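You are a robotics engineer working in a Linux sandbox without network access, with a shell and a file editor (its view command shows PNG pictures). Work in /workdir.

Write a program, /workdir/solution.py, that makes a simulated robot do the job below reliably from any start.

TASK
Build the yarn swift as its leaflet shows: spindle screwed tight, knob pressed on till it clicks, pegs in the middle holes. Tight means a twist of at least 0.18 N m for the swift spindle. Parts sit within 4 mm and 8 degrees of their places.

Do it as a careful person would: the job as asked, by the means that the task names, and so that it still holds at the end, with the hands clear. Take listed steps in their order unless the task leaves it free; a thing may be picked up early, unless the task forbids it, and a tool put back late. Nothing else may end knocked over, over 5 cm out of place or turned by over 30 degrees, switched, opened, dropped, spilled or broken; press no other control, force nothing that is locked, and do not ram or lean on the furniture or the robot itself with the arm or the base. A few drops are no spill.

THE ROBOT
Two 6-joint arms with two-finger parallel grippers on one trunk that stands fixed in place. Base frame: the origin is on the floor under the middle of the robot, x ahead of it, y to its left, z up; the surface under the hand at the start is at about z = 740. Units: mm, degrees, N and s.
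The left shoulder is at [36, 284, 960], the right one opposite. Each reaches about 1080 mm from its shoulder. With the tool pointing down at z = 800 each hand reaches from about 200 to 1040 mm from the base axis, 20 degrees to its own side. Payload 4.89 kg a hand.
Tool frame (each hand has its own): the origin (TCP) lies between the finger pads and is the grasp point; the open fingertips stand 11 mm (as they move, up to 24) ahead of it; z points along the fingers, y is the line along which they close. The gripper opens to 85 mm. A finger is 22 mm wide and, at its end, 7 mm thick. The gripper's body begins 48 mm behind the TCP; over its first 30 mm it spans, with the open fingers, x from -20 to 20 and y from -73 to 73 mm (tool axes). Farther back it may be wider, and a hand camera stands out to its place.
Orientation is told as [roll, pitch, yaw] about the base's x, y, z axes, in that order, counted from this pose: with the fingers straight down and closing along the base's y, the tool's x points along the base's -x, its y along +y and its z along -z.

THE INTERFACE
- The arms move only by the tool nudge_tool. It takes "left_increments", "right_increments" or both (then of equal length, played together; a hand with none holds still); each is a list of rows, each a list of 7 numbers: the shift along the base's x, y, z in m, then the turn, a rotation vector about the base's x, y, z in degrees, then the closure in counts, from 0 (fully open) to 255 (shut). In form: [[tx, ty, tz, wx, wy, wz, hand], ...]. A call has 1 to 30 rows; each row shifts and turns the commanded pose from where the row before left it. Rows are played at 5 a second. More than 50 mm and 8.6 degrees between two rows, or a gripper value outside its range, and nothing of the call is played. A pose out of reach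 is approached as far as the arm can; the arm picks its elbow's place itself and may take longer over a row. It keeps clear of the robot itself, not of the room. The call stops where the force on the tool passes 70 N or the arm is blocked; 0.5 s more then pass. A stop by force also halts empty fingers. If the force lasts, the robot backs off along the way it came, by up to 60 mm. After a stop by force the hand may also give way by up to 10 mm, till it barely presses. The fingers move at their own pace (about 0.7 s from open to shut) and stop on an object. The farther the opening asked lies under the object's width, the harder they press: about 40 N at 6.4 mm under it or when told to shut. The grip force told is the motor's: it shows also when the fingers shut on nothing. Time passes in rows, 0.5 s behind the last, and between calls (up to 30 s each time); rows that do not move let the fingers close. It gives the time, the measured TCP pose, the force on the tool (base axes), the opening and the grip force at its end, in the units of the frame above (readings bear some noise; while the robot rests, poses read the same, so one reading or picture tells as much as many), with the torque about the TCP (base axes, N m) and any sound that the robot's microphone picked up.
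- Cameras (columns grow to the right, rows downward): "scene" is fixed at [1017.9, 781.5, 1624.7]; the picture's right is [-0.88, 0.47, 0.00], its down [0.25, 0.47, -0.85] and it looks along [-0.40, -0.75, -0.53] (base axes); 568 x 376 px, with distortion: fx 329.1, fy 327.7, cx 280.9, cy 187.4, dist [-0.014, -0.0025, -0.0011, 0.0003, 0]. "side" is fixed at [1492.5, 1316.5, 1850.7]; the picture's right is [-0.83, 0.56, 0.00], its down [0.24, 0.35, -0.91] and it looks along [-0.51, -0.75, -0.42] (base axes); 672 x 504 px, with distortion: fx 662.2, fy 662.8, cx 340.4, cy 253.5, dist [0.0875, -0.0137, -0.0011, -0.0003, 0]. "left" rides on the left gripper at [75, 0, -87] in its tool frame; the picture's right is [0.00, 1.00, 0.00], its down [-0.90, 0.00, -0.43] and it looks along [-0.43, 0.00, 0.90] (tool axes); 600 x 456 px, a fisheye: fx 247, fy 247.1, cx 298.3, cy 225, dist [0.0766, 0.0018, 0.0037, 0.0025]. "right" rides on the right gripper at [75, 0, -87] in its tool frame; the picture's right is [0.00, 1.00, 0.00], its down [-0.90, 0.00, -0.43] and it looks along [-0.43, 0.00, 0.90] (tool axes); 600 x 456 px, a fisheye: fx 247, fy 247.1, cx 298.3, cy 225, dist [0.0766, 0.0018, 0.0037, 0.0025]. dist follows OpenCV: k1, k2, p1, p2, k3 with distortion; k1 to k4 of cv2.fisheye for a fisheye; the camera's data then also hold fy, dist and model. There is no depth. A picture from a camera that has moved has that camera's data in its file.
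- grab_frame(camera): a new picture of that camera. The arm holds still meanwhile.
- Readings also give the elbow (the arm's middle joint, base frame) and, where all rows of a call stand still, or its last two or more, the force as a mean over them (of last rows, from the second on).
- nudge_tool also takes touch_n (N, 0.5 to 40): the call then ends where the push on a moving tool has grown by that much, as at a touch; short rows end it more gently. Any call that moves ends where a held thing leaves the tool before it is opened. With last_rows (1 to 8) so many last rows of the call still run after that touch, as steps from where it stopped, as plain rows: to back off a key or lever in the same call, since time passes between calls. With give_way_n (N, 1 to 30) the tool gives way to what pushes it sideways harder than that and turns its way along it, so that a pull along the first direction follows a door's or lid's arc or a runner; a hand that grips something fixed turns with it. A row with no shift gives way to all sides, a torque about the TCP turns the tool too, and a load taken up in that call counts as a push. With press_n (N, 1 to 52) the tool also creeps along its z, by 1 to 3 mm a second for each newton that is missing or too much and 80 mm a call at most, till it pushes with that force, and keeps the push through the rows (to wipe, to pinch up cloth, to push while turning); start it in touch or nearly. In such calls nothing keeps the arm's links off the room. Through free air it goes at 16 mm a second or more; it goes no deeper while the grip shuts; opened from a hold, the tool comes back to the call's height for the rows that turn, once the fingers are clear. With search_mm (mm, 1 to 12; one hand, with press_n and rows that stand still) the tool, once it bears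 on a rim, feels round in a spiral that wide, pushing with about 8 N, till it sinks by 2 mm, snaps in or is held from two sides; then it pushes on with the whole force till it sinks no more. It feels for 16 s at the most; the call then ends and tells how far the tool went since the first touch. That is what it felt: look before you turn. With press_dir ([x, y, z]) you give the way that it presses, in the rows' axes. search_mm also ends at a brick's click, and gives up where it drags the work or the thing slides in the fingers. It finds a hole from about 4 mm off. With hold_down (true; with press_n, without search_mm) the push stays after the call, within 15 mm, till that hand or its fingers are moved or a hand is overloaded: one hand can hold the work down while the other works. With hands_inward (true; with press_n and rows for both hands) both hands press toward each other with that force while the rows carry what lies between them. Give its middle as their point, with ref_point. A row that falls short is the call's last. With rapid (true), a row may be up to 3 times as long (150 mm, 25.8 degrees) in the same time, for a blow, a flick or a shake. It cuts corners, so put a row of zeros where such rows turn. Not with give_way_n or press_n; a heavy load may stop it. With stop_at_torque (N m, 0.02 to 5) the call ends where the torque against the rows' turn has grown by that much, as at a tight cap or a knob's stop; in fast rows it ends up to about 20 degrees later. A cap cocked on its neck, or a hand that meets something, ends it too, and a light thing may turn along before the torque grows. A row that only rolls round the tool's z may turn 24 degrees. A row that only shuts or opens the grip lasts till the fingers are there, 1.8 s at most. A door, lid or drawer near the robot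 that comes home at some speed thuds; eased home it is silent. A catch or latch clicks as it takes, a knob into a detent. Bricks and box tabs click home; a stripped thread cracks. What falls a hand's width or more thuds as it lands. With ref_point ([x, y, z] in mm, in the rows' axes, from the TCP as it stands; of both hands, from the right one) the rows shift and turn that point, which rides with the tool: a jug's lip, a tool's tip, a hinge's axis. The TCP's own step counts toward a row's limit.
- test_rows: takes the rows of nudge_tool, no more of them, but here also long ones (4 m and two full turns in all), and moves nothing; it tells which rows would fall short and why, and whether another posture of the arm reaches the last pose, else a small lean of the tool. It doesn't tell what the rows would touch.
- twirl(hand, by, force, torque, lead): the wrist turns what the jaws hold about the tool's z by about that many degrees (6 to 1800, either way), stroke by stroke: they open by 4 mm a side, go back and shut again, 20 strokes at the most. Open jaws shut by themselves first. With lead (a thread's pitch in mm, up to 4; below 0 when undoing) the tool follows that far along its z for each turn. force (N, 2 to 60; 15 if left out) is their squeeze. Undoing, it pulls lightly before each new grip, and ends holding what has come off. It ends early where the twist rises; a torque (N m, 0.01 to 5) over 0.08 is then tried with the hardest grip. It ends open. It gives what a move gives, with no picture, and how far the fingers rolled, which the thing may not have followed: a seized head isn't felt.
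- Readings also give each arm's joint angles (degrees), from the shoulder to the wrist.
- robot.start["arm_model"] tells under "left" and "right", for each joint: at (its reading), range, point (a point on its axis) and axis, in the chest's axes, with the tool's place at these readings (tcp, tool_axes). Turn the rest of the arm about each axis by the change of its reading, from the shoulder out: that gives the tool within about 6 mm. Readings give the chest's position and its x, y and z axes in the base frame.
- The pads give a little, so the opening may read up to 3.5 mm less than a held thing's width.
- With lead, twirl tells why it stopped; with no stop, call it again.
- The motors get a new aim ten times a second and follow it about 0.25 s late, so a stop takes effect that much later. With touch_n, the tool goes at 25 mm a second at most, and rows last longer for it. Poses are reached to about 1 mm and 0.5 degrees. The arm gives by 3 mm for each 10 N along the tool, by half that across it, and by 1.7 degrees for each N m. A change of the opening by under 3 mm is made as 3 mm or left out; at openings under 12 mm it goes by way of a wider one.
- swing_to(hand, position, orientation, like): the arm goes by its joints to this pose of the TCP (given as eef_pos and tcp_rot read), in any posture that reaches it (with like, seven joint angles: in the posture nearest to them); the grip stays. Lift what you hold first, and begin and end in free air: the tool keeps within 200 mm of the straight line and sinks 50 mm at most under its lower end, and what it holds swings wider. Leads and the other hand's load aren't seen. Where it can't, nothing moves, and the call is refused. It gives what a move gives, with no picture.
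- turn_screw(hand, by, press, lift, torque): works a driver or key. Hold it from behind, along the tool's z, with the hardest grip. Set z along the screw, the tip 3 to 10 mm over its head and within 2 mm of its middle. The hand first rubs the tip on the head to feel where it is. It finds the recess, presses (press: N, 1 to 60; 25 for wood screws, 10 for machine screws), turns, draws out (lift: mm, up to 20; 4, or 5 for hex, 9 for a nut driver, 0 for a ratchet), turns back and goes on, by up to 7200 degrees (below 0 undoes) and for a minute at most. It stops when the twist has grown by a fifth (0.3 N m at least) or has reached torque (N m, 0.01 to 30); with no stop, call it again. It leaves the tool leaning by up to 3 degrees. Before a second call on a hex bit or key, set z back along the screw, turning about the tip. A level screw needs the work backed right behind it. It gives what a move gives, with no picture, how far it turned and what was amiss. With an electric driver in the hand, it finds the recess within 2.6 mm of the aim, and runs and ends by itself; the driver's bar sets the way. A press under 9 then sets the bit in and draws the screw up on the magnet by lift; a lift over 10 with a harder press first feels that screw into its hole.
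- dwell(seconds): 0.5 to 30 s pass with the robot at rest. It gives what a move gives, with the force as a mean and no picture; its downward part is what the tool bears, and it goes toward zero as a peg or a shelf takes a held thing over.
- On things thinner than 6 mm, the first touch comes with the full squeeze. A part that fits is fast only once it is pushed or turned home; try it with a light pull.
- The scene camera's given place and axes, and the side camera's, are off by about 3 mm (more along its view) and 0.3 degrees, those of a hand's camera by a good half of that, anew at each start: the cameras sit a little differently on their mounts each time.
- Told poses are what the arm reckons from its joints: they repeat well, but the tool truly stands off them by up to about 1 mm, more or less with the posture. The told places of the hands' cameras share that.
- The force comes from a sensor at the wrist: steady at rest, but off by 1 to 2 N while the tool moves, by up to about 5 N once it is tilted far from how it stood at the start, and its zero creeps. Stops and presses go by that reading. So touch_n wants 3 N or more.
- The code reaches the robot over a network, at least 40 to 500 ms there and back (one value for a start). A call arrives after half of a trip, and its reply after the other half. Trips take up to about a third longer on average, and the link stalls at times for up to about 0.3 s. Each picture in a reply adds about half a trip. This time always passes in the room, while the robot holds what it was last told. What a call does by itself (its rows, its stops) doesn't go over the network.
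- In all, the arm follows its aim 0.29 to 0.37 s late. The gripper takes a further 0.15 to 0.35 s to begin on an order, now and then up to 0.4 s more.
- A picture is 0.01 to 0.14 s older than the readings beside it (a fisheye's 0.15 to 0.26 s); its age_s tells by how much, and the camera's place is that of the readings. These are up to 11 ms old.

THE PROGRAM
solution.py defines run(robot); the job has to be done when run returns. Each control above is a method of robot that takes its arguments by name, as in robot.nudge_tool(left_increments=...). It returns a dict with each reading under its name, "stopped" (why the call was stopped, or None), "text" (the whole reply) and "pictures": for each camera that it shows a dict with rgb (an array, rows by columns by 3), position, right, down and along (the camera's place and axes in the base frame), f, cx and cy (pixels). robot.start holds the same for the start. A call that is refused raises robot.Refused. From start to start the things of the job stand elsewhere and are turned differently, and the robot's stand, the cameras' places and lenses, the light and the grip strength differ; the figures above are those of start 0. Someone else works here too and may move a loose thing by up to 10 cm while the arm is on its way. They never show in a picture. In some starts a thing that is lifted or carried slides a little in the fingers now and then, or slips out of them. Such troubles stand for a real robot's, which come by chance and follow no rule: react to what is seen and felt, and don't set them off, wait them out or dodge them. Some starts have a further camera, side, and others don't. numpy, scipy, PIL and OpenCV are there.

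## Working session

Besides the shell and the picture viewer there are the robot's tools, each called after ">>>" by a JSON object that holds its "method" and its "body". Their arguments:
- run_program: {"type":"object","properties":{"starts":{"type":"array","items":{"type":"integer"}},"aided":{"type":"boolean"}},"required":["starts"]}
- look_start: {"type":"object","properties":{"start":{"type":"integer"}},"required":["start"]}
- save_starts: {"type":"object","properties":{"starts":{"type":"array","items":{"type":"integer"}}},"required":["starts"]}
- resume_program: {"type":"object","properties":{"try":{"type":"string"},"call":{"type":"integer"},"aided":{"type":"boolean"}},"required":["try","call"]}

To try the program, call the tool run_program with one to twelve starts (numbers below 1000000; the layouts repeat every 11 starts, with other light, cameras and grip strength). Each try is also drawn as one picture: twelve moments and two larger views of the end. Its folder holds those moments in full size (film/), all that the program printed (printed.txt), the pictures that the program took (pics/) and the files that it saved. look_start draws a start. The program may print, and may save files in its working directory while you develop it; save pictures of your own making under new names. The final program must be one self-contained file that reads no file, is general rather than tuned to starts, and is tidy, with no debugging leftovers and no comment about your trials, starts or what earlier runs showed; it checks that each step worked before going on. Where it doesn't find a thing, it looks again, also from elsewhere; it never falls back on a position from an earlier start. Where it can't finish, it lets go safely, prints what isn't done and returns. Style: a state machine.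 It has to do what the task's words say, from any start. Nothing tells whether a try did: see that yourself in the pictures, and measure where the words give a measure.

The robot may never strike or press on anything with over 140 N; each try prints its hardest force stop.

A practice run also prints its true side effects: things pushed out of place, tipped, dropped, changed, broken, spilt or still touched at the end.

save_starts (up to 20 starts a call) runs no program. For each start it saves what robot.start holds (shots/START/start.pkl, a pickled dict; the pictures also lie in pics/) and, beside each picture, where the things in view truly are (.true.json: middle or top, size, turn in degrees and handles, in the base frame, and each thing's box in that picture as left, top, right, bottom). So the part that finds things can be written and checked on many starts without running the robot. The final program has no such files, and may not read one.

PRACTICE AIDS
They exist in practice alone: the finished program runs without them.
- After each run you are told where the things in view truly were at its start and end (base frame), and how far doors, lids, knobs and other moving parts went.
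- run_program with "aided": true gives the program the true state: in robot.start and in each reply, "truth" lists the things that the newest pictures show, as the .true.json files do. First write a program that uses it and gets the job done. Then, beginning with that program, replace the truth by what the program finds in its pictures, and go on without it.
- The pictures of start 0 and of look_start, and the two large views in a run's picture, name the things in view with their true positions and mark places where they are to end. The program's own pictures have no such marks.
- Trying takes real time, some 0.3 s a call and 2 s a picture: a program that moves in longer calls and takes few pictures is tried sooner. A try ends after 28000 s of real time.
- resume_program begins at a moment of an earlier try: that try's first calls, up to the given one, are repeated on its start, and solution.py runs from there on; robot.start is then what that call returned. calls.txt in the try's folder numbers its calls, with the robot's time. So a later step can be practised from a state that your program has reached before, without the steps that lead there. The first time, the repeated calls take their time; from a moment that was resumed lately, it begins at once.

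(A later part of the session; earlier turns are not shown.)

```bash
cd /workdir && cat src/p4.py
```

```text
# ---------------------------------------------------------------- planning

# A part at `source` is held by the tool at `pose`, where it is `width` wide; the jaws open `spare` wider for that.
Grip = collections.namedtuple('Grip', 'cost source pose width spare', defaults=(0,))
# If the `target` is the part's place in the swift, `step` is true, and it sits there on a `point` of a `host`.
Move = collections.namedtuple('Move', 'grip target step host point', defaults=(False, None, None))
HOVER = 35.0
LET_GO = 11.0


def grip_at(cost, source, point, R, width, depth):
    """The grip with given tool axes whose fingertips reach some depth past a point, or as far as the table allows."""
    tip = fingertip(width)
    pose = Pose(point - (tip - depth) * R[:, 2], R)
    return Grip(cost, source, pose.raised(max(0, TABLE + 1.9 - pose.out(pads(width, tip).corners)[:, 2].min())), width)


def bar_grips(bar, for_fitting):
    """Ways to hold a bar. One that lies on a wrong face is taken high up, so that it can be tipped over."""
    kind, pose, usual = bar.kind, bar.pose, bar.as_usual > 0.7
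    if for_fitting and not usual:
        return
    level = max((pose.R @ turn([roll, 0, 0]) for roll in (0, 90, 180, 270)), key=lambda R: R[2, 2])
    length, half_width, half_height = np.abs(level.T @ pose.R) @ kind.shape.half
    offsets = [(40, 0)] if for_fitting else [(40, 0), (80, 4), (length - 17, 8)]
    for (offset, cost), end, away, lean in itertools.product(offsets, (0, 180), (0, 180), (0, 15, 30, 42, -15, -30)):
        yield grip_at(cost + abs(lean) / 4 + away / 20, pose, pose.p + offset * level @ towards(end),
                      level @ about_z(end) @ tool(away, (-lean, 0)), 2 * half_width, kind.depth if usual else 8 - half_height)


def round_grips(part, for_fitting):
    """Ways to hold a round part. Those for fitting let it be pressed into place; else it may be taken by its ends."""
    kind = part.kind
    poses = [part.pose] + ([part.pose @ Pose(R=FLIPPED)] if kind in (WASHER, ROLLER) else [])
    for pose in (p for p in poses if len(poses) == 1 or tilt(p.R[:, 2]) < 110):
        slant, way = tilt(pose.R[:, 2]), heading(-pose.R[:, 2])
        if slant < 20 or slant > 160:
            tools = [(abs(lean) / 2, tool(yaw, lean * towards(yaw)))
                     for yaw, lean in itertools.product(range(0, 360, 15), (0, 20, -20, 42, -42))]
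        else:
            leans = [(slant - 35, 0), (slant - 45, 4), (slant - 28, 4)] if for_fitting else [(0, 0), (25, 6), (-25, 6)]
            tools = [(cost, tool(way + flip, lean * towards(way))) for lean, cost in leans for flip in (0, 180) if lean < 65]
        for cost, R in tools:
            yield grip_at(cost, pose, pose.out([0, 0, kind.hold]), R, kind.width, kind.depth)
    if not for_fitting and 75 < tilt(part.pose.R[:, 2]) < 105:
        way, (bottom, top) = heading(part.pose.R[:, 2]) + 90, kind.shape.profile[[0, -1], 1]
        for lean, flip in itertools.product((0, 25, -25, 42, -42), (0, 180)):
            yield grip_at(10 + abs(lean) / 4, part.pose, part.pose.out([0, 0, (bottom + top) / 2]),
                          tool(way + flip, lean * towards(way)), top - bottom, 8)


def lays(part):
    """Axes with which a part may be put down, and how far above the table. A bar on a wrong face is let fall tilted."""
    kind, R = part.kind, part.pose.R
    if not kind.round:
        roll = 90 * round(heading([R[2, 2], R[2, 1]]) / 90)
        tips, drop = ([0], 0) if part.as_usual > 0.7 else ([50, -50], 4) if part.as_usual > -0.7 else ([65, -65], 21)
        turns = [about_z(part.pose.yaw + a) @ turn([roll + tip, 0, 0]) for a in range(-90, 90, 10) for tip in tips]
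        return [axes for axes in turns if Thing(kind, Pose(R=axes)).as_usual > part.as_usual - 0.01], drop
    if tilt(R[:, 2]) < 20 or (tilt(R[:, 2]) > 160 and kind is not KNOB):
        return [stood_up(R) if tilt(R[:, 2]) < 20 else FLIPPED], 0
    level = about_z(heading(R[:, 2])) @ turn([0, 90 - tilt(R[:, 2]), 0]) @ about_z(-heading(R[:, 2])) @ R
    return [about_z(a) @ level for a in range(-180, 180, 30)], 0


def misfit(thing, place):
    """How far a thing is from a place, where 1 stands for 4 mm or 8 degrees."""
    turning = turn_of(thing.pose.R @ place.R.T)
    if thing.kind.round:
        turning = turning - place.R[:, 2] * (turning @ place.R[:, 2])
    return max(norm(thing.pose.p - place.p) / 4, norm(turning) / 8)


def spokes(site, length, angles):
    """Points along lines that run out from a site at some angles."""
    return np.concatenate([site.p + np.arange(length, -1, -8)[:, None] * towards(site.yaw + a) for a in angles])


def feet_lines(site, angles=(0, 90, 180, 270)):
    return spokes(site, 112, angles)


def arm_lines(site):
    return spokes(site, 130, (45, 135, 225, 315))


def berth(kind):
    """How far a loose part must keep from the middle lines of the swift's feet and of its arms."""
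    return 26 if kind.round else 21, 35 if kind in (KNOB, ROLLER, PEG) else 0


class Scene:
    """What is known of the table: the loose parts, the things that stay put, and the swift as far as it is built."""

    def __init__(self):
        self.loose, self.fixtures, self.built = [], [], []
        self.clutter, self.inland, self.site = np.zeros((0, 3)), None, None
        self.tried_grips = []

    @property
    def things(self):
        return self.fixtures + self.built + self.loose

    @property
    def to_do(self):
        kinds = list(STEPS)
        for thing in self.built:
            kinds.remove(thing.kind)
        return kinds

    @property
    def skew(self):
        """How far the arms are turned from midway between the feet."""
        return wrap(self.fitted(LOWER_ARM).pose.yaw - self.site.yaw - 45, 90)

    def without(self, *left_out):
        return [thing for thing in self.things if thing not in left_out]

    def space(self, *left_out):
        return Space(self.without(*left_out), self.clutter)

    def fitted(self, kind):
        return next((thing for thing in self.built if thing.kind is kind), None)

    def in_block(self, thing):
        return thing.kind is PEG and tilt(thing.pose.R[:, 2]) < 20 and thing.pose.p[2] > TABLE + 20

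    def roller_on(self, peg):
        return [t for t in self.built if (peg.kind, t.kind) == (PEG, ROLLER) and norm(t.pose.p - peg.pose.p) < 40]

    def neighbour(self, part):
        """The nearest loose part, if it is near enough to keep the fingers from this one."""
        gaps = {t: t.distance(part.skin).min() for t in self.loose if t is not part and not self.in_block(t)}
        return min((t for t in gaps if gaps[t] < 45), key=gaps.get, default=None)

    def detect(self, views):
        """Find all things afresh. Gives the kinds of the parts that were not found."""
        top = Map(views).table_top()
        if top.sum() < 10000:
            return self.to_do
        before, bars, again = self.fixtures, [t for t in self.loose if not t.kind.round], self.inland is not None
        self.inland, self.loose = Map.spacing(Map.XY[~top]) - Map.spacing(Map.XY[top]), []
        self.fixtures = search(Map(views, top), [LEAFLET], []) or [t for t in before if t.kind is LEAFLET]
        plan, tall_clutter = Map(views, top, self.fixtures), not self.fixtures
        if self.built and not self.locate_swift(views):
            self.search_swift(plan)
        exposed = [t for t in self.built if t.kind in (PEG, ROLLER) and not self.roller_on(t)]
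        self.notice_unseated(views, [t for t in exposed if Evidence(views, t, self.things).votes < 0])
        self.notice_seated(views)
        missing = self.to_do

        def keep(found):
            self.loose += found
            for thing in found:
                missing.remove(thing.kind)

        keep(pick_out(views, bars, missing, self.things))
        keep(search(plan, [kind for kind in missing if not kind.round], self.things, TABLE, again))
        self.fixtures += search(plan, [BLOCK], self.things) or [t for t in before if t.kind is BLOCK]
        for block in [t for t in self.fixtures if t.kind is BLOCK and PEG in missing]:
            keep(pick_out(views, [Thing(PEG, block.pose @ hole) for hole in BLOCK_HOLES], missing, self.things))
        for level in (0, 22, 40, 60):
            keep(search(plan, missing, self.things, TABLE + level, again and level > 0))
        self.clutter = Map(views, top, self.things).clutter(280 if tall_clutter else 70)
        return missing

    def refit(self, views, thing, weights=None, reaches=COARSE):
        """Fit a thing to the views, if they bear it out. Gives the evidence."""
        before, others = thing.pose, self.without(thing)
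        afloat = thing.skin[:, 2].min() - (HOLE_FLOOR if self.in_block(thing) else TABLE)
        if weights is None and abs(afloat) < 4:
            thing.pose = before.raised(-afloat)
        fit(views, [(thing, resting(thing) if weights is None else weights)], others, reaches)
        evidence = Evidence(views, thing, others)
        if not evidence.good:
            thing.pose = before
        return evidence

    def review(self, view):
        """Bring the things near the camera up to date. One that has left its place is a setback."""
        for thing in self.loose + self.fixtures:
            distance = norm(thing.pose.p - view.camera.p)
            if thing.kind is not LEAFLET and distance < 450:
                evidence = Evidence([view], thing, self.things)
                if evidence.shown > 0.6 and distance < 330 and self.refit([view], thing).good:
                    continue
                if evidence.shown > 0.4 and evidence.bare > 0.4:
                    raise Setback(f'the {thing.kind.name} is no longer where it was')

    def locate_swift(self, views):
        """Fit the standing and then the spinning half of the swift to the views. Tells if they bear out the last."""
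        for spinning in sorted({thing.kind in SPINNING for thing in self.built}):
            members = [t for t in self.built if (t.kind in SPINNING) == spinning]
            first, z = members[0].pose, SEATS[LOWER_ARM if spinning else UPPER_FOOT].z
            group, others, tries = Group(members, first), self.without(*members), []
            level = Pose([*first.p[:2], z], about_z(first.yaw))
            rocking = 1 if spinning else 0.01
            for spin in sorted(range(-42, 43, 6), key=abs):
                half = Thing(SWIFT, level.spun(spin), group)
                fit(views, [(half, spread((4, 4, 0.2), (rocking, rocking, 4)))], others)
                tries.append((Evidence(views, half, others), half.pose))
                if tries[-1][0].good and tries[-1][0].edges > 0.55:
                    break
            evidence, pose = max(tries, key=lambda pair: (pair[0].good, pair[0].edges))
            for thing in members if evidence.good else ():
                thing.pose = pose @ first.inv() @ thing.pose
        self.site = Pose([*self.built[0].pose.p[:2], TABLE], about_z(self.built[0].pose.yaw))
        return evidence.good

    def seated(self, views, part, host, point):
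        """Tell whether the views show a part in a seat. If so, the part is put there."""
        before, part.pose = part.pose, self.seat(part.kind, host, point, part.pose.R)
        seat, play = part.pose, 0.01 if part.kind in (LOWER_FOOT, UPPER_FOOT) else 1
        evidence = self.refit(views, part, spread((2, 2, 0.3 * play), (play, play, 2)))
        if not evidence.good or evidence.colour < 0.35 or misfit(part, seat) > 0.8:
            part.pose = before
        return part.pose is not before

    def notice_seated(self, views):
        """Count in the part that is due if it has found its seat after all."""
        for kind in self.to_do[:1] if self.built else ():
            for (host, point), yaw in itertools.product(self.free_seats(kind), (45, 135)):
                part = Thing(kind, self.site.spun(yaw))
                if self.seated(views, part, host, point):
                    self.built.append(part)
                    return

    def notice_unseated(self, views, parts):
        """Count out those of some fitted parts that the views do not show in their seats. Gives them."""
        gone = []
        for part in parts:
            host, point = min(self.seats(part.kind), key=lambda seat: norm(seat[0].pose.out(seat[1]) - part.pose.p))
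            if not self.seated(views, part, host, point):
                gone += [part] + self.roller_on(part)
        self.built = [thing for thing in self.built if thing not in gone]
        return gone

    def search_swift(self, plan):
        """Look for the swift where it is no longer in its place."""
        places = [thing.pose for thing in self.built]
        for pose in plan.candidates(LOWER_FOOT, UPRIGHT, TABLE, self.fixtures, 4) + [places[0]]:
            for thing, place in zip(self.built, places):
                thing.pose = pose @ places[0].inv() @ place
            if self.locate_swift(plan.views):
                return

    def choose_site(self):
        """Pick the place and turn for the swift that has room, is in reach, and has the fewest parts in its way."""
        centres = Map.XY[::4, ::4].reshape(-1, 2)
        foot = next(t for t in self.loose if t.kind is LOWER_FOOT)
        centres = np.r_[[foot.pose.p[:2]], centres]
        centres = centres[(norm(centres - SHOULDER[:2]) < 830) & (self.inland[Map.cells(centres)] > 70)]
        standing = Map.spacing(self.clutter, *[t.skin for t in self.fixtures])
        tall = Map.spacing(self.clutter, *[t.skin for t in self.things if t.kind is LEAFLET or self.in_block(t)])
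        parts = [(t, Map.spacing(t.skin)) for t in self.loose if t.kind is not LOWER_FOOT and not self.in_block(t)]
        best = []
        for spin in range(-90, 90, 5):
            site = Pose(R=about_z(foot.pose.yaw + spin))
            lower, feet, arms = (Map.cells(centres[:, None] + X[:, :2])
                                 for X in (feet_lines(site, (0, 180)), feet_lines(site), arm_lines(site)))
            margin = np.min([standing[feet].min(1) - 17, tall[arms].min(1) - 18, self.inland[feet].min(1) - 6], 0)
            effort = 0.02 * norm(centres - foot.pose.p[:2]) + 0.01 * abs(spin)
            cost = effort + 4 * (effort > 0) + np.maximum(0, 200 - self.inland[Map.cells(centres)]) / 10
            for thing, spacing in parts:
                from_feet, from_arms = berth(thing.kind)
                room = spacing[lower if thing.kind is UPPER_FOOT else feet].min(1) - from_feet
                if thing.kind.round:
                    room = np.minimum(room, spacing[arms].min(1) - from_arms if from_arms else room)
                    cost += np.where(room < 4, 14, np.maximum(0, 14 - room) / 2)
                else:
                    margin = np.minimum(margin, room + 4)
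            far = norm(centres[:, None] + spokes(site, 90, (45, 135, 225, 315))[:, :2] - SHOULDER[:2]).max(1)
            cost += np.maximum(0, 24 - margin) ** 2 / 8 + np.maximum(0, far - 850) ** 2 / 80 + 1000 * (margin < 4)
            best += [(cost[i], Pose([*centres[i], TABLE], site.R)) for i in np.argsort(cost)[:1]]
        cost, self.site = min(best, key=lambda pair: pair[0], default=(1000, None))
        if cost >= 1000:
            raise Setback('there is no room to build the swift')

    def in_the_way(self, thing):
        if self.in_block(thing) or thing.kind is LOWER_FOOT:
            return False
        if thing.skin[:, 2].max() > TABLE + 62:
            return True
        spacing, (from_feet, from_arms) = Map.spacing(thing.skin), berth(thing.kind)
        feet = feet_lines(self.site, (0, 180)) if thing.kind is UPPER_FOOT else feet_lines(self.site)
        return (self.fitted(UPPER_FOOT) is None and spacing[Map.cells(feet)].min() < from_feet - 2
                or self.fitted(UPPER_ARM) is None and spacing[Map.cells(arm_lines(self.site))].min() < from_arms)

    def seat(self, kind, host, point, R):
        """The pose of a part on its host, with its axes as near to R as the seat allows."""
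        if host is None:
            p, yaw, period = self.site.p + kind.shape.half[2] * UP, self.site.yaw, 180
        else:
            p = vec(*host.pose.out(point)[:2], SEATS[kind].z)
            yaw, period = (self.site.yaw + 45, 90) if kind is LOWER_ARM else (host.pose.yaw + 90, 180)
        if kind.round:
            return Pose(p, stood_up(R))
        return Pose(p, about_z(heading(R[:, 0]) + wrap(yaw - heading(R[:, 0]), period)) @ kind.rests[0])

    def seats(self, kind):
        """The hosts and their points on which a kind of part can sit."""
        if kind not in SEATS:
            return [(None, None)]
        return [(host, point) for host in self.built if host.kind in SEATS[kind].hosts for point in SEATS[kind].points]

    def free_seats(self, kind):
        taken = [thing.pose.p for thing in self.built if thing.kind is kind]
        return [(host, point) for host, point in self.seats(kind)
                if all(norm((p - host.pose.out(point))[:2]) > 20 for p in taken)]

    def usable_grips(self, part, space, for_fitting, roll):
        """The grips that have room, cheapest first."""
        usable = []
        for grip in (round_grips if part.kind.round else bar_grips)(part, for_fitting):
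            posture = Posture(grip.pose)
            for spare, cost in ((16, 0), (8, 6)) if posture.spare > 4 else ():
                room = space.access(grip.pose, grip.width, spare, HOVER)
                if room > 0:
                    cost += grip.cost + 1.5 * (Space.PLENTY - room) + max(0, 25 - posture.spare) / 3
                    cost += abs(posture.roll - roll) / 90 + abs(posture.roll) / 60
                    cost += 8 * sum(apart(grip.pose, pose) < 30 for pose in self.tried_grips)
                    usable.append(grip._replace(cost=cost, spare=spare))
                    break
        return sorted(usable, key=lambda grip: grip.cost)

    def plan_fitting(self, part, space, roll):
        """The best move that takes a part straight to a seat, or None."""
        kind, least, best = part.kind, math.inf, None
        rise = (SEATS[kind].lead if kind in SEATS else 0) + 14
        seats = [(host, point, self.space(part, host) if kind in (SPINDLE, WASHER) else space)
                 for host, point in self.free_seats(kind)]
        for grip in self.usable_grips(part, space, True, roll)[:12]:
            if grip.cost >= least or (kind.round and tilt(grip.source.R[:, 2]) > 135):
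                continue
            grip_roll = Posture(grip.pose).roll
            for (host, point, around), spin in itertools.product(seats, range(0, 360, 15 if kind.round else 90)):
                target = self.seat(kind, host, point, about_z(spin) @ grip.source.R)
                there = target @ grip.source.inv() @ grip.pose
                posture = Posture(there)
                cost = grip.cost + abs(posture.roll - grip_roll) / 60 + max(0, 40 - posture.spare) / 4
                if cost < least:
                    room = around.access(there, grip.width, LET_GO, rise)
                    cost += (Space.PLENTY - room) / 2
                    if room > 0 and cost < least:
                        least, best = cost, Move(grip, target, True, host, point)
        return best

    def spots(self, part):
        """Free places on the table for a part, best first."""
        kind, R, (turns, drop) = part.kind, part.pose.R, lays(part)
        spacing = Map.spacing(self.clutter, *[t.skin for t in self.without(part)])
        from_feet, from_arms = berth(kind)
        spacing = np.minimum(spacing, Map.spacing(feet_lines(self.site)) - from_feet + 8)
        spacing = np.minimum(spacing, Map.spacing(arm_lines(self.site)) - from_arms + 8) if from_arms else spacing
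        centres = Map.XY[::6, ::6].reshape(-1, 2)
        centres = centres[(norm(centres - SHOULDER[:2]) < 960) & (self.inland[Map.cells(centres)] > 45)]
        spots = []
        for axes in turns:
            skin = kind.shape.skin @ axes.T
            cells = Map.cells(centres[:, None] + skin[::5, :2])
            room = spacing[cells].min(1)
            cost = norm(centres - part.pose.p[:2]) / 15 + norm(turn_of(axes @ R.T)) / 20 + np.maximum(0, 34 - room) / 1.5
            cost += np.maximum(0, norm(centres - SHOULDER[:2]) - 860) / 6 + np.maximum(0, 40 - self.inland[cells].min(1)) / 8
            spots += [(cost[i], (*centres[i], TABLE + drop - skin[:, 2].min()), axes) for i in np.flatnonzero(room > 13)]
        return [Pose(p, axes) for _, p, axes in sorted(spots, key=lambda spot: spot[0])[:400]]

    def plan_shift(self, part, space, roll, limit=None):
        """The best move that puts a part on a free spot, or None.

        With a limit, there must be a grip for fitting it from that spot which costs less.
        """
        kind, options = part.kind, self.usable_grips(part, space, False, roll)
        for spot in self.spots(part) if options else ():
            if limit and not any(grip.cost < limit for grip in self.usable_grips(Thing(kind, spot), space, True, roll)):
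                continue
            spins = sorted(range(-180, 180, 30), key=abs) if tilt(spot.R[:, 2]) < 20 and kind.round else [0]
            for grip, spin in itertools.product(options[:40], spins):
                shift = spot.spun(spin) @ part.pose.inv()
                if space.access((shift @ grip.pose).raised(0.5), grip.width, LET_GO, HOVER) > 3:
                    return Move(grip, shift @ grip.source)
        return None

    def plan_drag(self, bar, space):
        """Where the shut fingers can press on a far bar's nearer end and draw it in: (tool pose, shift), or None."""
        ends = [bar.pose.out([side * (bar.shape.half[0] - 14), 0, 0]) for side in (-1, 1)]
        point = min(ends, key=lambda p: norm(p - SHOULDER)) + bar.shape.half[2] * UP
        corners, way = pads(0, fingertip(0)).corners, outward(point)
        free = Map.spacing(self.clutter, *[t.skin for t in self.without(bar)])
        pull = max([0] + [d for d in range(15, 76, 10) if free[Map.cells(point - np.arange(d + 1)[:, None] * way)].min() > 24])
        for lean, twist in itertools.product((20, 30, 40, 47), (0, 160, -160)) if pull else ():
            R = tool(heading(way) + twist, lean * way)
            tips = corners @ R.T
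            pose = Pose(point - tips[tips[:, 2] < tips[:, 2].min() + 3].mean(0), R)
            if all(space.access(pose.moved(-d * way), 0, 0, 20) > 0 for d in (0, pull / 2, pull)):
                return pose, -pull * way
        return None

    def viewpoint(self, point, distance, yaw):
        """A tool pose from which the camera sees a point from above, turned as near to a yaw as there is room for."""
        space, screens = self.space(), [t for t in self.fixtures if t.kind is LEAFLET]
        for back, lean, twist in itertools.product((0, 50, 100), (0, 15, 30, 45), (0, 45, -45, 90, -90, 135, -135, 180)):
            R = tool(yaw + twist, lean * outward(point))
            eye = point - (distance + back) * R @ vec(-0.25, 0, 0.97)
            pose = Pose(eye - R @ CAMERA, R)
            hidden = any(t.shape.hides(t.pose.into([point]), t.pose.into(eye), 25)[0] for t in screens)
            if pose.p[2] > TABLE + 135 and not hidden and Posture(pose).spare > 12 and space.room(pose, OPEN) > 10:
                return pose
        raise Setback('there is no place to look from')
```

```bash
cd /workdir && cat src/p5.py
```

```text
# ---------------------------------------------------------------- the job

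PARKED = vec(450, -620, 1200)
SURVEY = [(440, 130, 0), (440, -130, 0), (680, -100, 0), (860, -70, 25), (900, 130, 20), (700, 130, 0)]  # x, y, lean
SURVEY_HEIGHT, TRAVEL_HEIGHT = TABLE + 320, TABLE + 160
TIGHT = 0.18  # N m
PATIENCE = 14  # setbacks and side moves that one step may take


class Job:
    """The state machine. Each state is a method that gives the next state, or raises a Setback."""

    def __init__(self, robot):
        self.robot, self.hand, self.scene = robot, Hand(robot, 'left'), Scene()
        self.views, self.twists, self.focus = [], [], None
        self.part = self.move = self.held = self.pull = None
        self.calibrated = self.checked = False
        self.surveys = self.progress = self.efforts = self.tries = self.screwed = self.presses = 0

    def run(self):
        state = self.park
        while state is not None:
            try:
                state = state()
            except Setback as setback:
                print(f'Setback: {setback}.')
                self.efforts += 1
                state = self.recover if self.efforts < PATIENCE + 3 else None
        self.report()

    def report(self):
        undone = [f'the {kind.name} is not fitted' for kind in dict.fromkeys(self.scene.to_do)]
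        undone += ['the spindle is not tight'] * (not self.tight) + ['the knob has not clicked'] * (not self.clicked)
        undone += ['the finished swift has not passed its check'] * (not undone and not self.checked)
        print(f'Not done: {"; ".join(undone)}.' if undone else 'The yarn swift is built.')

    # ---- helpers

    @property
    def tight(self):
        """The twist is read three times in a row. Where the jaws keep slipping, a smaller margin has to do."""
        best = max((np.mean(self.twists[i - 3:i]) for i in range(3, len(self.twists) + 1)), default=0)
        return best > TIGHT * (1.8 if len(self.twists) < 30 else 1.3)

    @property
    def clicked(self):
        return self.presses > 0 and any('snap' in sound or 'click' in sound for sound in self.hand.sounds)

    @property
    def holding(self):
        return self.held is not None and self.hand.holds(self.move.grip.width)

    @property
    def lead(self):
        """How far the held part slides down into its place."""
        kind = self.part.kind
        sinks = kind in SEATS and (self.move.step or (kind.round and self.move.target.p[2] > TABLE + 24))
        return SEATS[kind].lead if sinks else 0

    def travel(self, goal):
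        hand = self.hand
        if self.held is None:
            hand.go(*self.scene.space().route(hand.aim, goal, hand.gap, None, TRAVEL_HEIGHT))
        else:
            hand.go(*self.scene.space(self.part).route(hand.aim, goal, hand.gap, Thing(self.part.kind, self.held)), step=15)

    def look_from(self, pose):
        self.travel(pose)
        if self.hand.closure:
            self.hand.open_to(OPEN)
        return self.hand.look()

    def look_at(self, point, distance, yaw):
        return self.look_from(self.scene.viewpoint(point, distance, yaw))

    def find_swift(self, *views):
        if self.scene.built and not self.scene.locate_swift(views):
            raise Setback('the swift is not seen where it stood')

    def find_part(self, view):
        if not self.scene.refit([view], self.part).good:
            raise Setback(f'the {self.part.kind.name} is not seen where it lay')

    def find_held(self, view):
        """Measure how the part sits in the jaws. It can only have slid between the pads or swung about them."""
        part, tool_pose = self.part, self.hand.pose
        part.pose = expected = tool_pose @ self.held

        def slide(pose):
            return 2 * norm(pose.p - expected.p) + 4 * norm(turn_of(pose.R @ expected.R.T))

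        evidence = self.scene.refit([view], part, spread((1, 0.5, 0.15), (0.3, 0.3, 0.5), tool_pose.R), FINE)
        if not evidence.good or evidence.edges < 0.55 or norm(part.pose.p - expected.p) > 0.8:
            tries = [(evidence, part.pose)]
            for sunk, swung in itertools.product((0, 4, 8), (0, 5, -5, 12, -12)):
                part.pose = (tool_pose @ Pose(R=turn([0, swung, 0])) @ self.held).raised(-sunk)
                tries.append((self.scene.refit([view], part, spread((4, 0.5, 4), (0.5, 6, 1), tool_pose.R)), part.pose))
            evidence, part.pose = max(tries, key=lambda pair: (pair[0].good, pair[0].votes - slide(pair[1])))
        if not evidence.good:
            part.pose = expected
            raise Setback(f'the {part.kind.name} is not seen in the jaws')
        self.held = tool_pose.inv() @ part.pose

    def take_hold(self, kind, pose, width):
        """From above a tool pose, go down to it and shut the jaws."""
        hand = self.hand
        hand.settle(pose.raised(HOVER - 8))
        blocked = hand.feel_down(pose.p[2], touch=6) and hand.pose.p[2] > pose.p[2] + 1.5
        if not blocked:
            hand.settle(pose)
            hand.open_to(0)
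        if not hand.holds(width):
            raise Setback(f'the hand {"met something on its way to" if blocked else "did not get hold of"} the {kind.name}')

    def let_go(self, rise):
        """Open and rise. If one finger is under the part, draw it out first."""
        hand, self.held = self.hand, None
        hand.open_to(hand.gap + LET_GO)
        clear = hand.aim.moved(-20 * hand.aim.R[:, 2] * (abs(hand.aim.R[2, 1]) > 0.6))
        hand.go(clear, clear.raised(rise), step=15)

    # ---- states: finding things

    def park(self):
        other = Hand(self.robot, 'right')
        for hand in (other, self.hand):
            hand.go(hand.aim.raised(max(0, TABLE + 380 - hand.aim.p[2])))
        other.go(Pose(PARKED, other.aim.R))
        return self.survey

    def survey(self):
        yaw = (0, -60, 60)[self.surveys % 3]
        self.surveys += 1
        self.views = [self.look_from(Pose((x, y, SURVEY_HEIGHT), tool(yaw, (lean, 0)))) for x, y, lean in SURVEY]
        return self.look_closer if self.scene.detect(self.views) else self.calibrate

    def look_closer(self):
        """Parts are missing: look from two more sides at the last places of work and at what covers the table."""
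        scene = self.scene
        if scene.inland is None:
            raise Setback('the table is not seen')
        covered = scene.clutter[(scene.clutter[:, 2] < TABLE + 20) & (norm(scene.clutter - SHOULDER) < 1100)]
        places = [p for p in (self.focus, scene.site and scene.site.p) if p is not None]
        places += sorted(covered, key=lambda p: norm(p - SHOULDER))
        for _ in range(3):
            if places:
                self.views += [self.look_at(places[0], 280, yaw) for yaw in (-100, 80)]
                places = [p for p in places if norm(p - places[0]) > 150]
        scene.detect(self.views)
        return self.calibrate

    def calibrate(self):
        """Learn how the camera sits on the hand, from views of the same things with the hand turned."""
        scene, hand = self.scene, self.hand
        bars = [thing for thing in scene.loose if not thing.kind.round]
        if self.calibrated or not bars:
            return self.choose
        bar = min(bars, key=lambda thing: norm(thing.pose.p - SHOULDER))
        views = [self.look_at(bar.pose.p, 220, yaw) for yaw in (0, 110, -110)]
        near = [t for t in scene.things if t.kind is not LEAFLET and norm(t.pose.p - bar.pose.p) < 200]
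        fit(views, [(thing, resting(thing)) for thing in near], scene.without(*near), mount=spread((2, 2, 2), (0.3,) * 3))
        if not all(Evidence([view], bar, scene.things).good for view in views):
            raise Setback(f'the views of the {bar.kind.name} do not agree')
        hand.mount, self.calibrated = views[0].told.inv() @ views[0].camera, True
        for view in self.views:
            view.camera = view.told @ hand.mount
        for thing in scene.without(*near):
            scene.refit(self.views, thing)
        return self.choose

    # ---- states: moving one part

    def choose(self):
        """Decide what comes next: finishing the last step, clearing the site, or the next part of the leaflet."""
        scene = self.scene
        if len(scene.built) > self.progress:
            self.progress, self.efforts, scene.tried_grips = len(scene.built), 0, []
        if self.efforts >= PATIENCE:
            return self.leave
        if scene.fitted(SPINDLE) and not self.tight:
            return self.screw
        if scene.fitted(KNOB) and not self.clicked and self.presses < 3:
            return self.press_knob
        if not scene.to_do:
            return self.inspect
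        kind = scene.to_do[0]
        parts = [thing for thing in scene.loose if thing.kind is kind]
        if not parts:
            raise Setback(f'the {kind.name} is not to be seen')
        if not scene.built:
            scene.choose_site()
        blocking = [thing for thing in scene.loose if thing.kind is not kind and scene.in_the_way(thing)]
        self.part = min(blocking or parts, key=lambda thing: norm(thing.pose.p - scene.site.p))
        if self.part.kind is LOWER_FOOT and misfit(self.part, scene.seat(kind, None, None, self.part.pose.R)) < 0.3:
            return self.count_in
        return self.examine

    def examine(self):
        self.focus = self.part.pose.p
        view = self.look_at(self.focus, 220 if self.part.kind.round else 270, yaw_and_lean(self.hand.aim.R)[0])
        self.scene.review(view)
        self.find_part(view)
        return self.plan

    def plan(self):
        """Take the part to its seat if it is due and can be gripped for that; else get it to a better place first."""
        scene, part = self.scene, self.part
        space, roll, due = scene.space(part), Posture(self.hand.aim).roll, part.kind is scene.to_do[0]
        self.move = (due and scene.plan_fitting(part, space, roll)
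                     or scene.plan_shift(part, space, roll, 10) or scene.plan_shift(part, space, roll, 40))
        self.pull = None if self.move or part.kind.round else scene.plan_drag(part, space)
        if not self.move and not self.pull:
            self.move = scene.plan_shift(part, space, roll)
        if self.move:
            part.pose, self.tries = self.move.grip.source, 0
            self.efforts += not self.move.step
            return self.pick
        if self.pull:
            return self.drag
        self.efforts += 1
        self.part = scene.neighbour(part)
        if self.part is None or self.efforts >= PATIENCE:
            raise Setback(f'there is no way to take the {part.kind.name}')
        return self.examine

    def drag(self):
        """Draw a bar that lies out of reach nearer, with the shut fingers pressed on its end."""
        hand, (pose, shift) = self.hand, self.pull
        self.efforts += 1
        hand.open_to(0)
        self.travel(pose.raised(20))
        self.find_part(hand.look())
        if not hand.feel_down(pose.p[2] - 5, touch=3, step=3):
            raise Setback(f'the fingers did not meet the {self.part.kind.name}')
        hand.press(7)
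        hand.press(7, path(hand.aim, hand.aim.moved(shift), 6))
        hand.go(hand.aim.raised(25), step=10)
        self.scene.loose.remove(self.part)
        return self.survey

    def pick(self):
        hand, scene, part, grip = self.hand, self.scene, self.part, self.move.grip
        scene.tried_grips.append(grip.pose)
        hand.open_to(grip.width + grip.spare)
        self.travel(grip.pose.raised(HOVER))
        view = hand.look()
        scene.review(view)
        self.find_part(view)
        if misfit(part, grip.source) > 1.5:
            self.efforts += 1
            return self.plan
        self.take_hold(part.kind, part.pose @ grip.source.inv() @ grip.pose, grip.width)
        scene.refit([hand.look()], part)
        self.move, self.held = self.move._replace(grip=grip._replace(source=part.pose)), hand.pose.inv() @ part.pose
        return self.carry

    def carry(self):
        self.travel((self.move.target @ self.held.inv()).raised(self.lead + 12))
        return self.align

    def align(self):
        """Over the target, measure the held part and its seat in one picture."""
        hand, scene, part, move = self.hand, self.scene, self.part, self.move
        if not self.holding:
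            raise Setback(f'the {part.kind.name} has slipped out')
        view, self.focus = hand.look(), move.target.p
        self.find_held(view)
        if move.host is not None:
            self.find_swift(view)
            evidence = scene.refit([view], move.host, spread((0.5, 0.5, 0.1), (0.3, 0.3, 0.3)), FINE)
            if move.host.kind is PEG and evidence.votes < -25:
                raise Setback('the peg is not seen under the roller')
            self.move = move._replace(target=scene.seat(part.kind, move.host, move.point, part.pose.R))
        goal = self.move.target @ self.held.inv()
        if norm(turn_of(goal.R @ hand.aim.R.T)) > 3 or norm(goal.raised(self.lead + 12).p - hand.aim.p) > 6:
            self.tries += 1
            if self.tries > 4:
                raise Setback(f'the {part.kind.name} does not keep still')
            hand.go(goal.raised(self.lead + 12), step=10)
            return self.align
        return self.lower

    def lower(self):
        """Let the part down by touch; if it stops on a rim, feel round for the way in."""
        hand, part = self.hand, self.part
        goal = self.move.target @ self.held.inv()
        hand.settle(goal.raised(self.lead + 5))
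        hand.feel_down(goal.p[2] - 2)
        for _ in range(2 if self.lead else 0):
            if self.holding and hand.pose.p[2] > goal.p[2] + 3:
                hand.feel_down(goal.p[2] - 2, touch=6, step=3)
            if self.holding and hand.pose.p[2] > goal.p[2] + 3:
                hand.press(10, search_mm=3.5)
        if not self.holding:
            raise Setback(f'the {part.kind.name} has slipped out')
        if hand.pose.p[2] < goal.p[2] + 3:
            return self.release
        self.tries += 2
        if self.tries > 4:
            raise Setback(f'the {part.kind.name} does not go into its place')
        hand.go(hand.aim.raised(goal.p[2] + self.lead + 12 - hand.aim.p[2]), step=10)
        return self.align

    def release(self):
        """Let go, and see that the part stays where it was put."""
        hand, scene, part, move = self.hand, self.scene, self.part, self.move
        part.pose = move.target
        self.let_go(45)
        if not part.kind.round and part.as_usual < 0.9:
            scene.loose.remove(part)
            return self.survey
        view = hand.look()
        if not move.step:
            self.find_part(view)
            return self.choose
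        self.find_swift(view)
        if not scene.seated([view], part, move.host, move.point):
            raise Setback(f'the {part.kind.name} is not seen in its place')
        return self.count_in

    def count_in(self):
        self.scene.loose.remove(self.part)
        self.scene.built.append(self.part)
        return self.choose

    # ---- states: making fast

    def screw(self):
        """Turn the spindle in, stroke by stroke. Pressing down keeps the feet from turning along."""
        hand, scene, spindle = self.hand, self.scene, self.scene.fitted(SPINDLE)
        self.focus, space = spindle.pose.p, scene.space(spindle, scene.fitted(LOWER_FOOT), scene.fitted(UPPER_FOOT))

        def grip(roll):
            hub = max(SCREWED_HOME + 1.5, SEATS[SPINDLE].z - self.screwed / 300)
            pose = Pose([*spindle.pose.p[:2], hub + 19], tool(0))
            return pose.spun(roll - Posture(pose).swing)

        free = itertools.groupby(range(160, -161, -8), lambda roll: space.room(grip(roll), SPINDLE.width, LET_GO) > 0)
        rolls = max((list(group) for is_free, group in free if is_free), key=len, default=[])
        if len(rolls) < 6:
            raise Setback('there is no room to turn the spindle')
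        hand.open_to(SPINDLE.width + LET_GO + 5)
        self.travel(grip(rolls[0]).raised(HOVER + 10))
        self.find_swift(hand.look())
        self.take_hold(SPINDLE, grip(rolls[0]), SPINDLE.width)
        while not self.stroke(rolls[-1]):
            if self.screwed > 3000:
                self.screwed = 1100
                raise Setback('the spindle does not get tight')
            hand.open_to(SPINDLE.width + LET_GO)
            hand.play([grip(roll) for roll in rolls[::-2] + rolls[:1]])
            hand.settle(grip(rolls[0]))
            hand.open_to(0)
            if not hand.holds(SPINDLE.width):
                raise Setback('the hand did not get hold of the spindle')
        spindle.pose = Pose([*spindle.pose.p[:2], SCREWED_HOME], stood_up(spindle.pose.R))
        self.let_go(50)
        self.find_swift(hand.look())
        return self.choose

    def stroke(self, last_roll):
        """Turn the held spindle clockwise until the wrist's roll is used up: fast at first, in small steps at last.

        Tells whether it got tight.
        """
        hand, resisted = self.hand, False
        hand.press(6)
        zero = hand.read('moment')[2]
        while not self.tight:
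            roll = Posture(hand.aim).roll
            if roll - last_roll < 4:
                return False
            step, rows = (1.5, 2) if resisted else (23 if self.screwed < 1100 else 5, 30)
            angles = np.linspace(0, roll - last_roll, 1 + math.ceil((roll - last_roll) / step))[1:rows + 1]
            stopped = hand.press(6, [hand.aim.spun(-angle) for angle in angles], stop_at_torque=1 if resisted else 0.12)
            self.screwed += roll - Posture(hand.aim).roll
            twist = hand.read('moment')[2] - zero
            if resisted:
                self.twists.append(twist)
            resisted = bool(stopped) or twist > 0.08
        return True

    def press_knob(self):
        """Press on the knob with the shut fingers, harder and harder, until it clicks."""
        hand, scene, knob = self.hand, self.scene, self.scene.fitted(KNOB)
        self.focus, space = knob.pose.p, scene.space(knob)
        height = (KNOB.shape.profile[-1, 1] + fingertip(0)) * UP
        turns = [tool(yaw_and_lean(hand.aim.R)[0] + twist) for twist in sorted(range(-180, 180, 30), key=abs)]
        R = next((R for R in turns if space.access(Pose(knob.pose.p + height, R), 0, 0, 20) > 0), None)
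        if R is None:
            raise Setback('there is no room to press the knob')
        if hand.aim.p[2] < knob.pose.p[2] + height[2] + 10:
            hand.go(hand.aim.raised(30))
        hand.open_to(0)
        self.travel(Pose(knob.pose.p + height, R).raised(20))
        self.find_swift(hand.look())
        hand.settle(Pose(knob.pose.p + height, R).raised(6))
        hand.sounds, self.presses = [], self.presses + 1
        hand.feel_down(hand.aim.p[2] - 10, step=2)
        for force in (20, 27, 34, 40, 46, 52, 52):
            if not self.clicked:
                hand.press(force)
        hand.go(hand.aim.raised(40), step=10)
        return self.choose

    # ---- states: ending

    def inspect(self):
        """Look the swift over from three sides. A peg or roller that is out of place counts as loose again."""
        scene = self.scene
        self.focus = scene.site.p + 70 * UP
        views = [self.look_at(self.focus, 280, yaw) for yaw in (-110, 0, 110)]
        self.find_swift(*views)
        for part in scene.notice_unseated(views, [thing for thing in scene.built if thing.kind in (PEG, ROLLER)]):
            raise Setback(f'a {part.kind.name} is not seen in its place')
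        if abs(scene.skew) > 3 and self.efforts < PATIENCE:
            return self.square
        self.checked = True
        return self.leave

    def square(self):
        """Turn the arms by a roller until they stand midway between the feet, as the leaflet shows them."""
        hand, scene = self.hand, self.scene
        self.efforts += 1
        arc = np.linspace(0, -scene.skew, 3 + int(abs(scene.skew)))
        space = scene.space(*[thing for thing in scene.built if thing.kind in SPINNING])
        options = [grip for roller in scene.built if roller.kind is ROLLER
                   for grip in scene.usable_grips(roller, scene.space(roller), True, 0)[:3]
                   if space.access(grip.pose.spun(arc[-1], scene.site.p), grip.width, LET_GO, HOVER) > 0]
        if not options:
            raise Setback('there is no room to turn the arms')
        grip = min(options, key=lambda option: option.cost)
        hand.open_to(grip.width + grip.spare)
        self.travel(grip.pose.raised(HOVER))
        self.take_hold(ROLLER, grip.pose, grip.width)
        hand.play([grip.pose.spun(angle, scene.site.p) for angle in arc])
        for thing in scene.built:
            thing.pose = thing.pose.spun(arc[-1] * (thing.kind in SPINNING), scene.site.p)
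        self.let_go(45)
        return self.inspect

    def recover(self):
        """Get the hand free: put back what it holds, or else set it down where it is."""
        hand, part = self.hand, self.part
        if self.holding:
            if self.move.target is not self.move.grip.source:
                self.move, self.tries = Move(self.move.grip, self.move.grip.source), 0
                return self.carry
            hand.feel_down(hand.aim.p[2] - (hand.pose @ self.held).out(part.shape.skin)[:, 2].min() + TABLE - 3)
        if self.held is not None:
            self.focus = vec(*(hand.pose @ self.held).p[:2], TABLE)
        if hand.closure == 255 and hand.gap > 5:
            self.let_go(0)
        self.held, self.scene.loose = None, [thing for thing in self.scene.loose if thing is not part]
        return self.survey if self.efforts < PATIENCE else self.leave

    def leave(self):
        self.travel(Pose((*SURVEY[0][:2], SURVEY_HEIGHT), tool(0)))


def run(robot):
    Job(robot).run()
```

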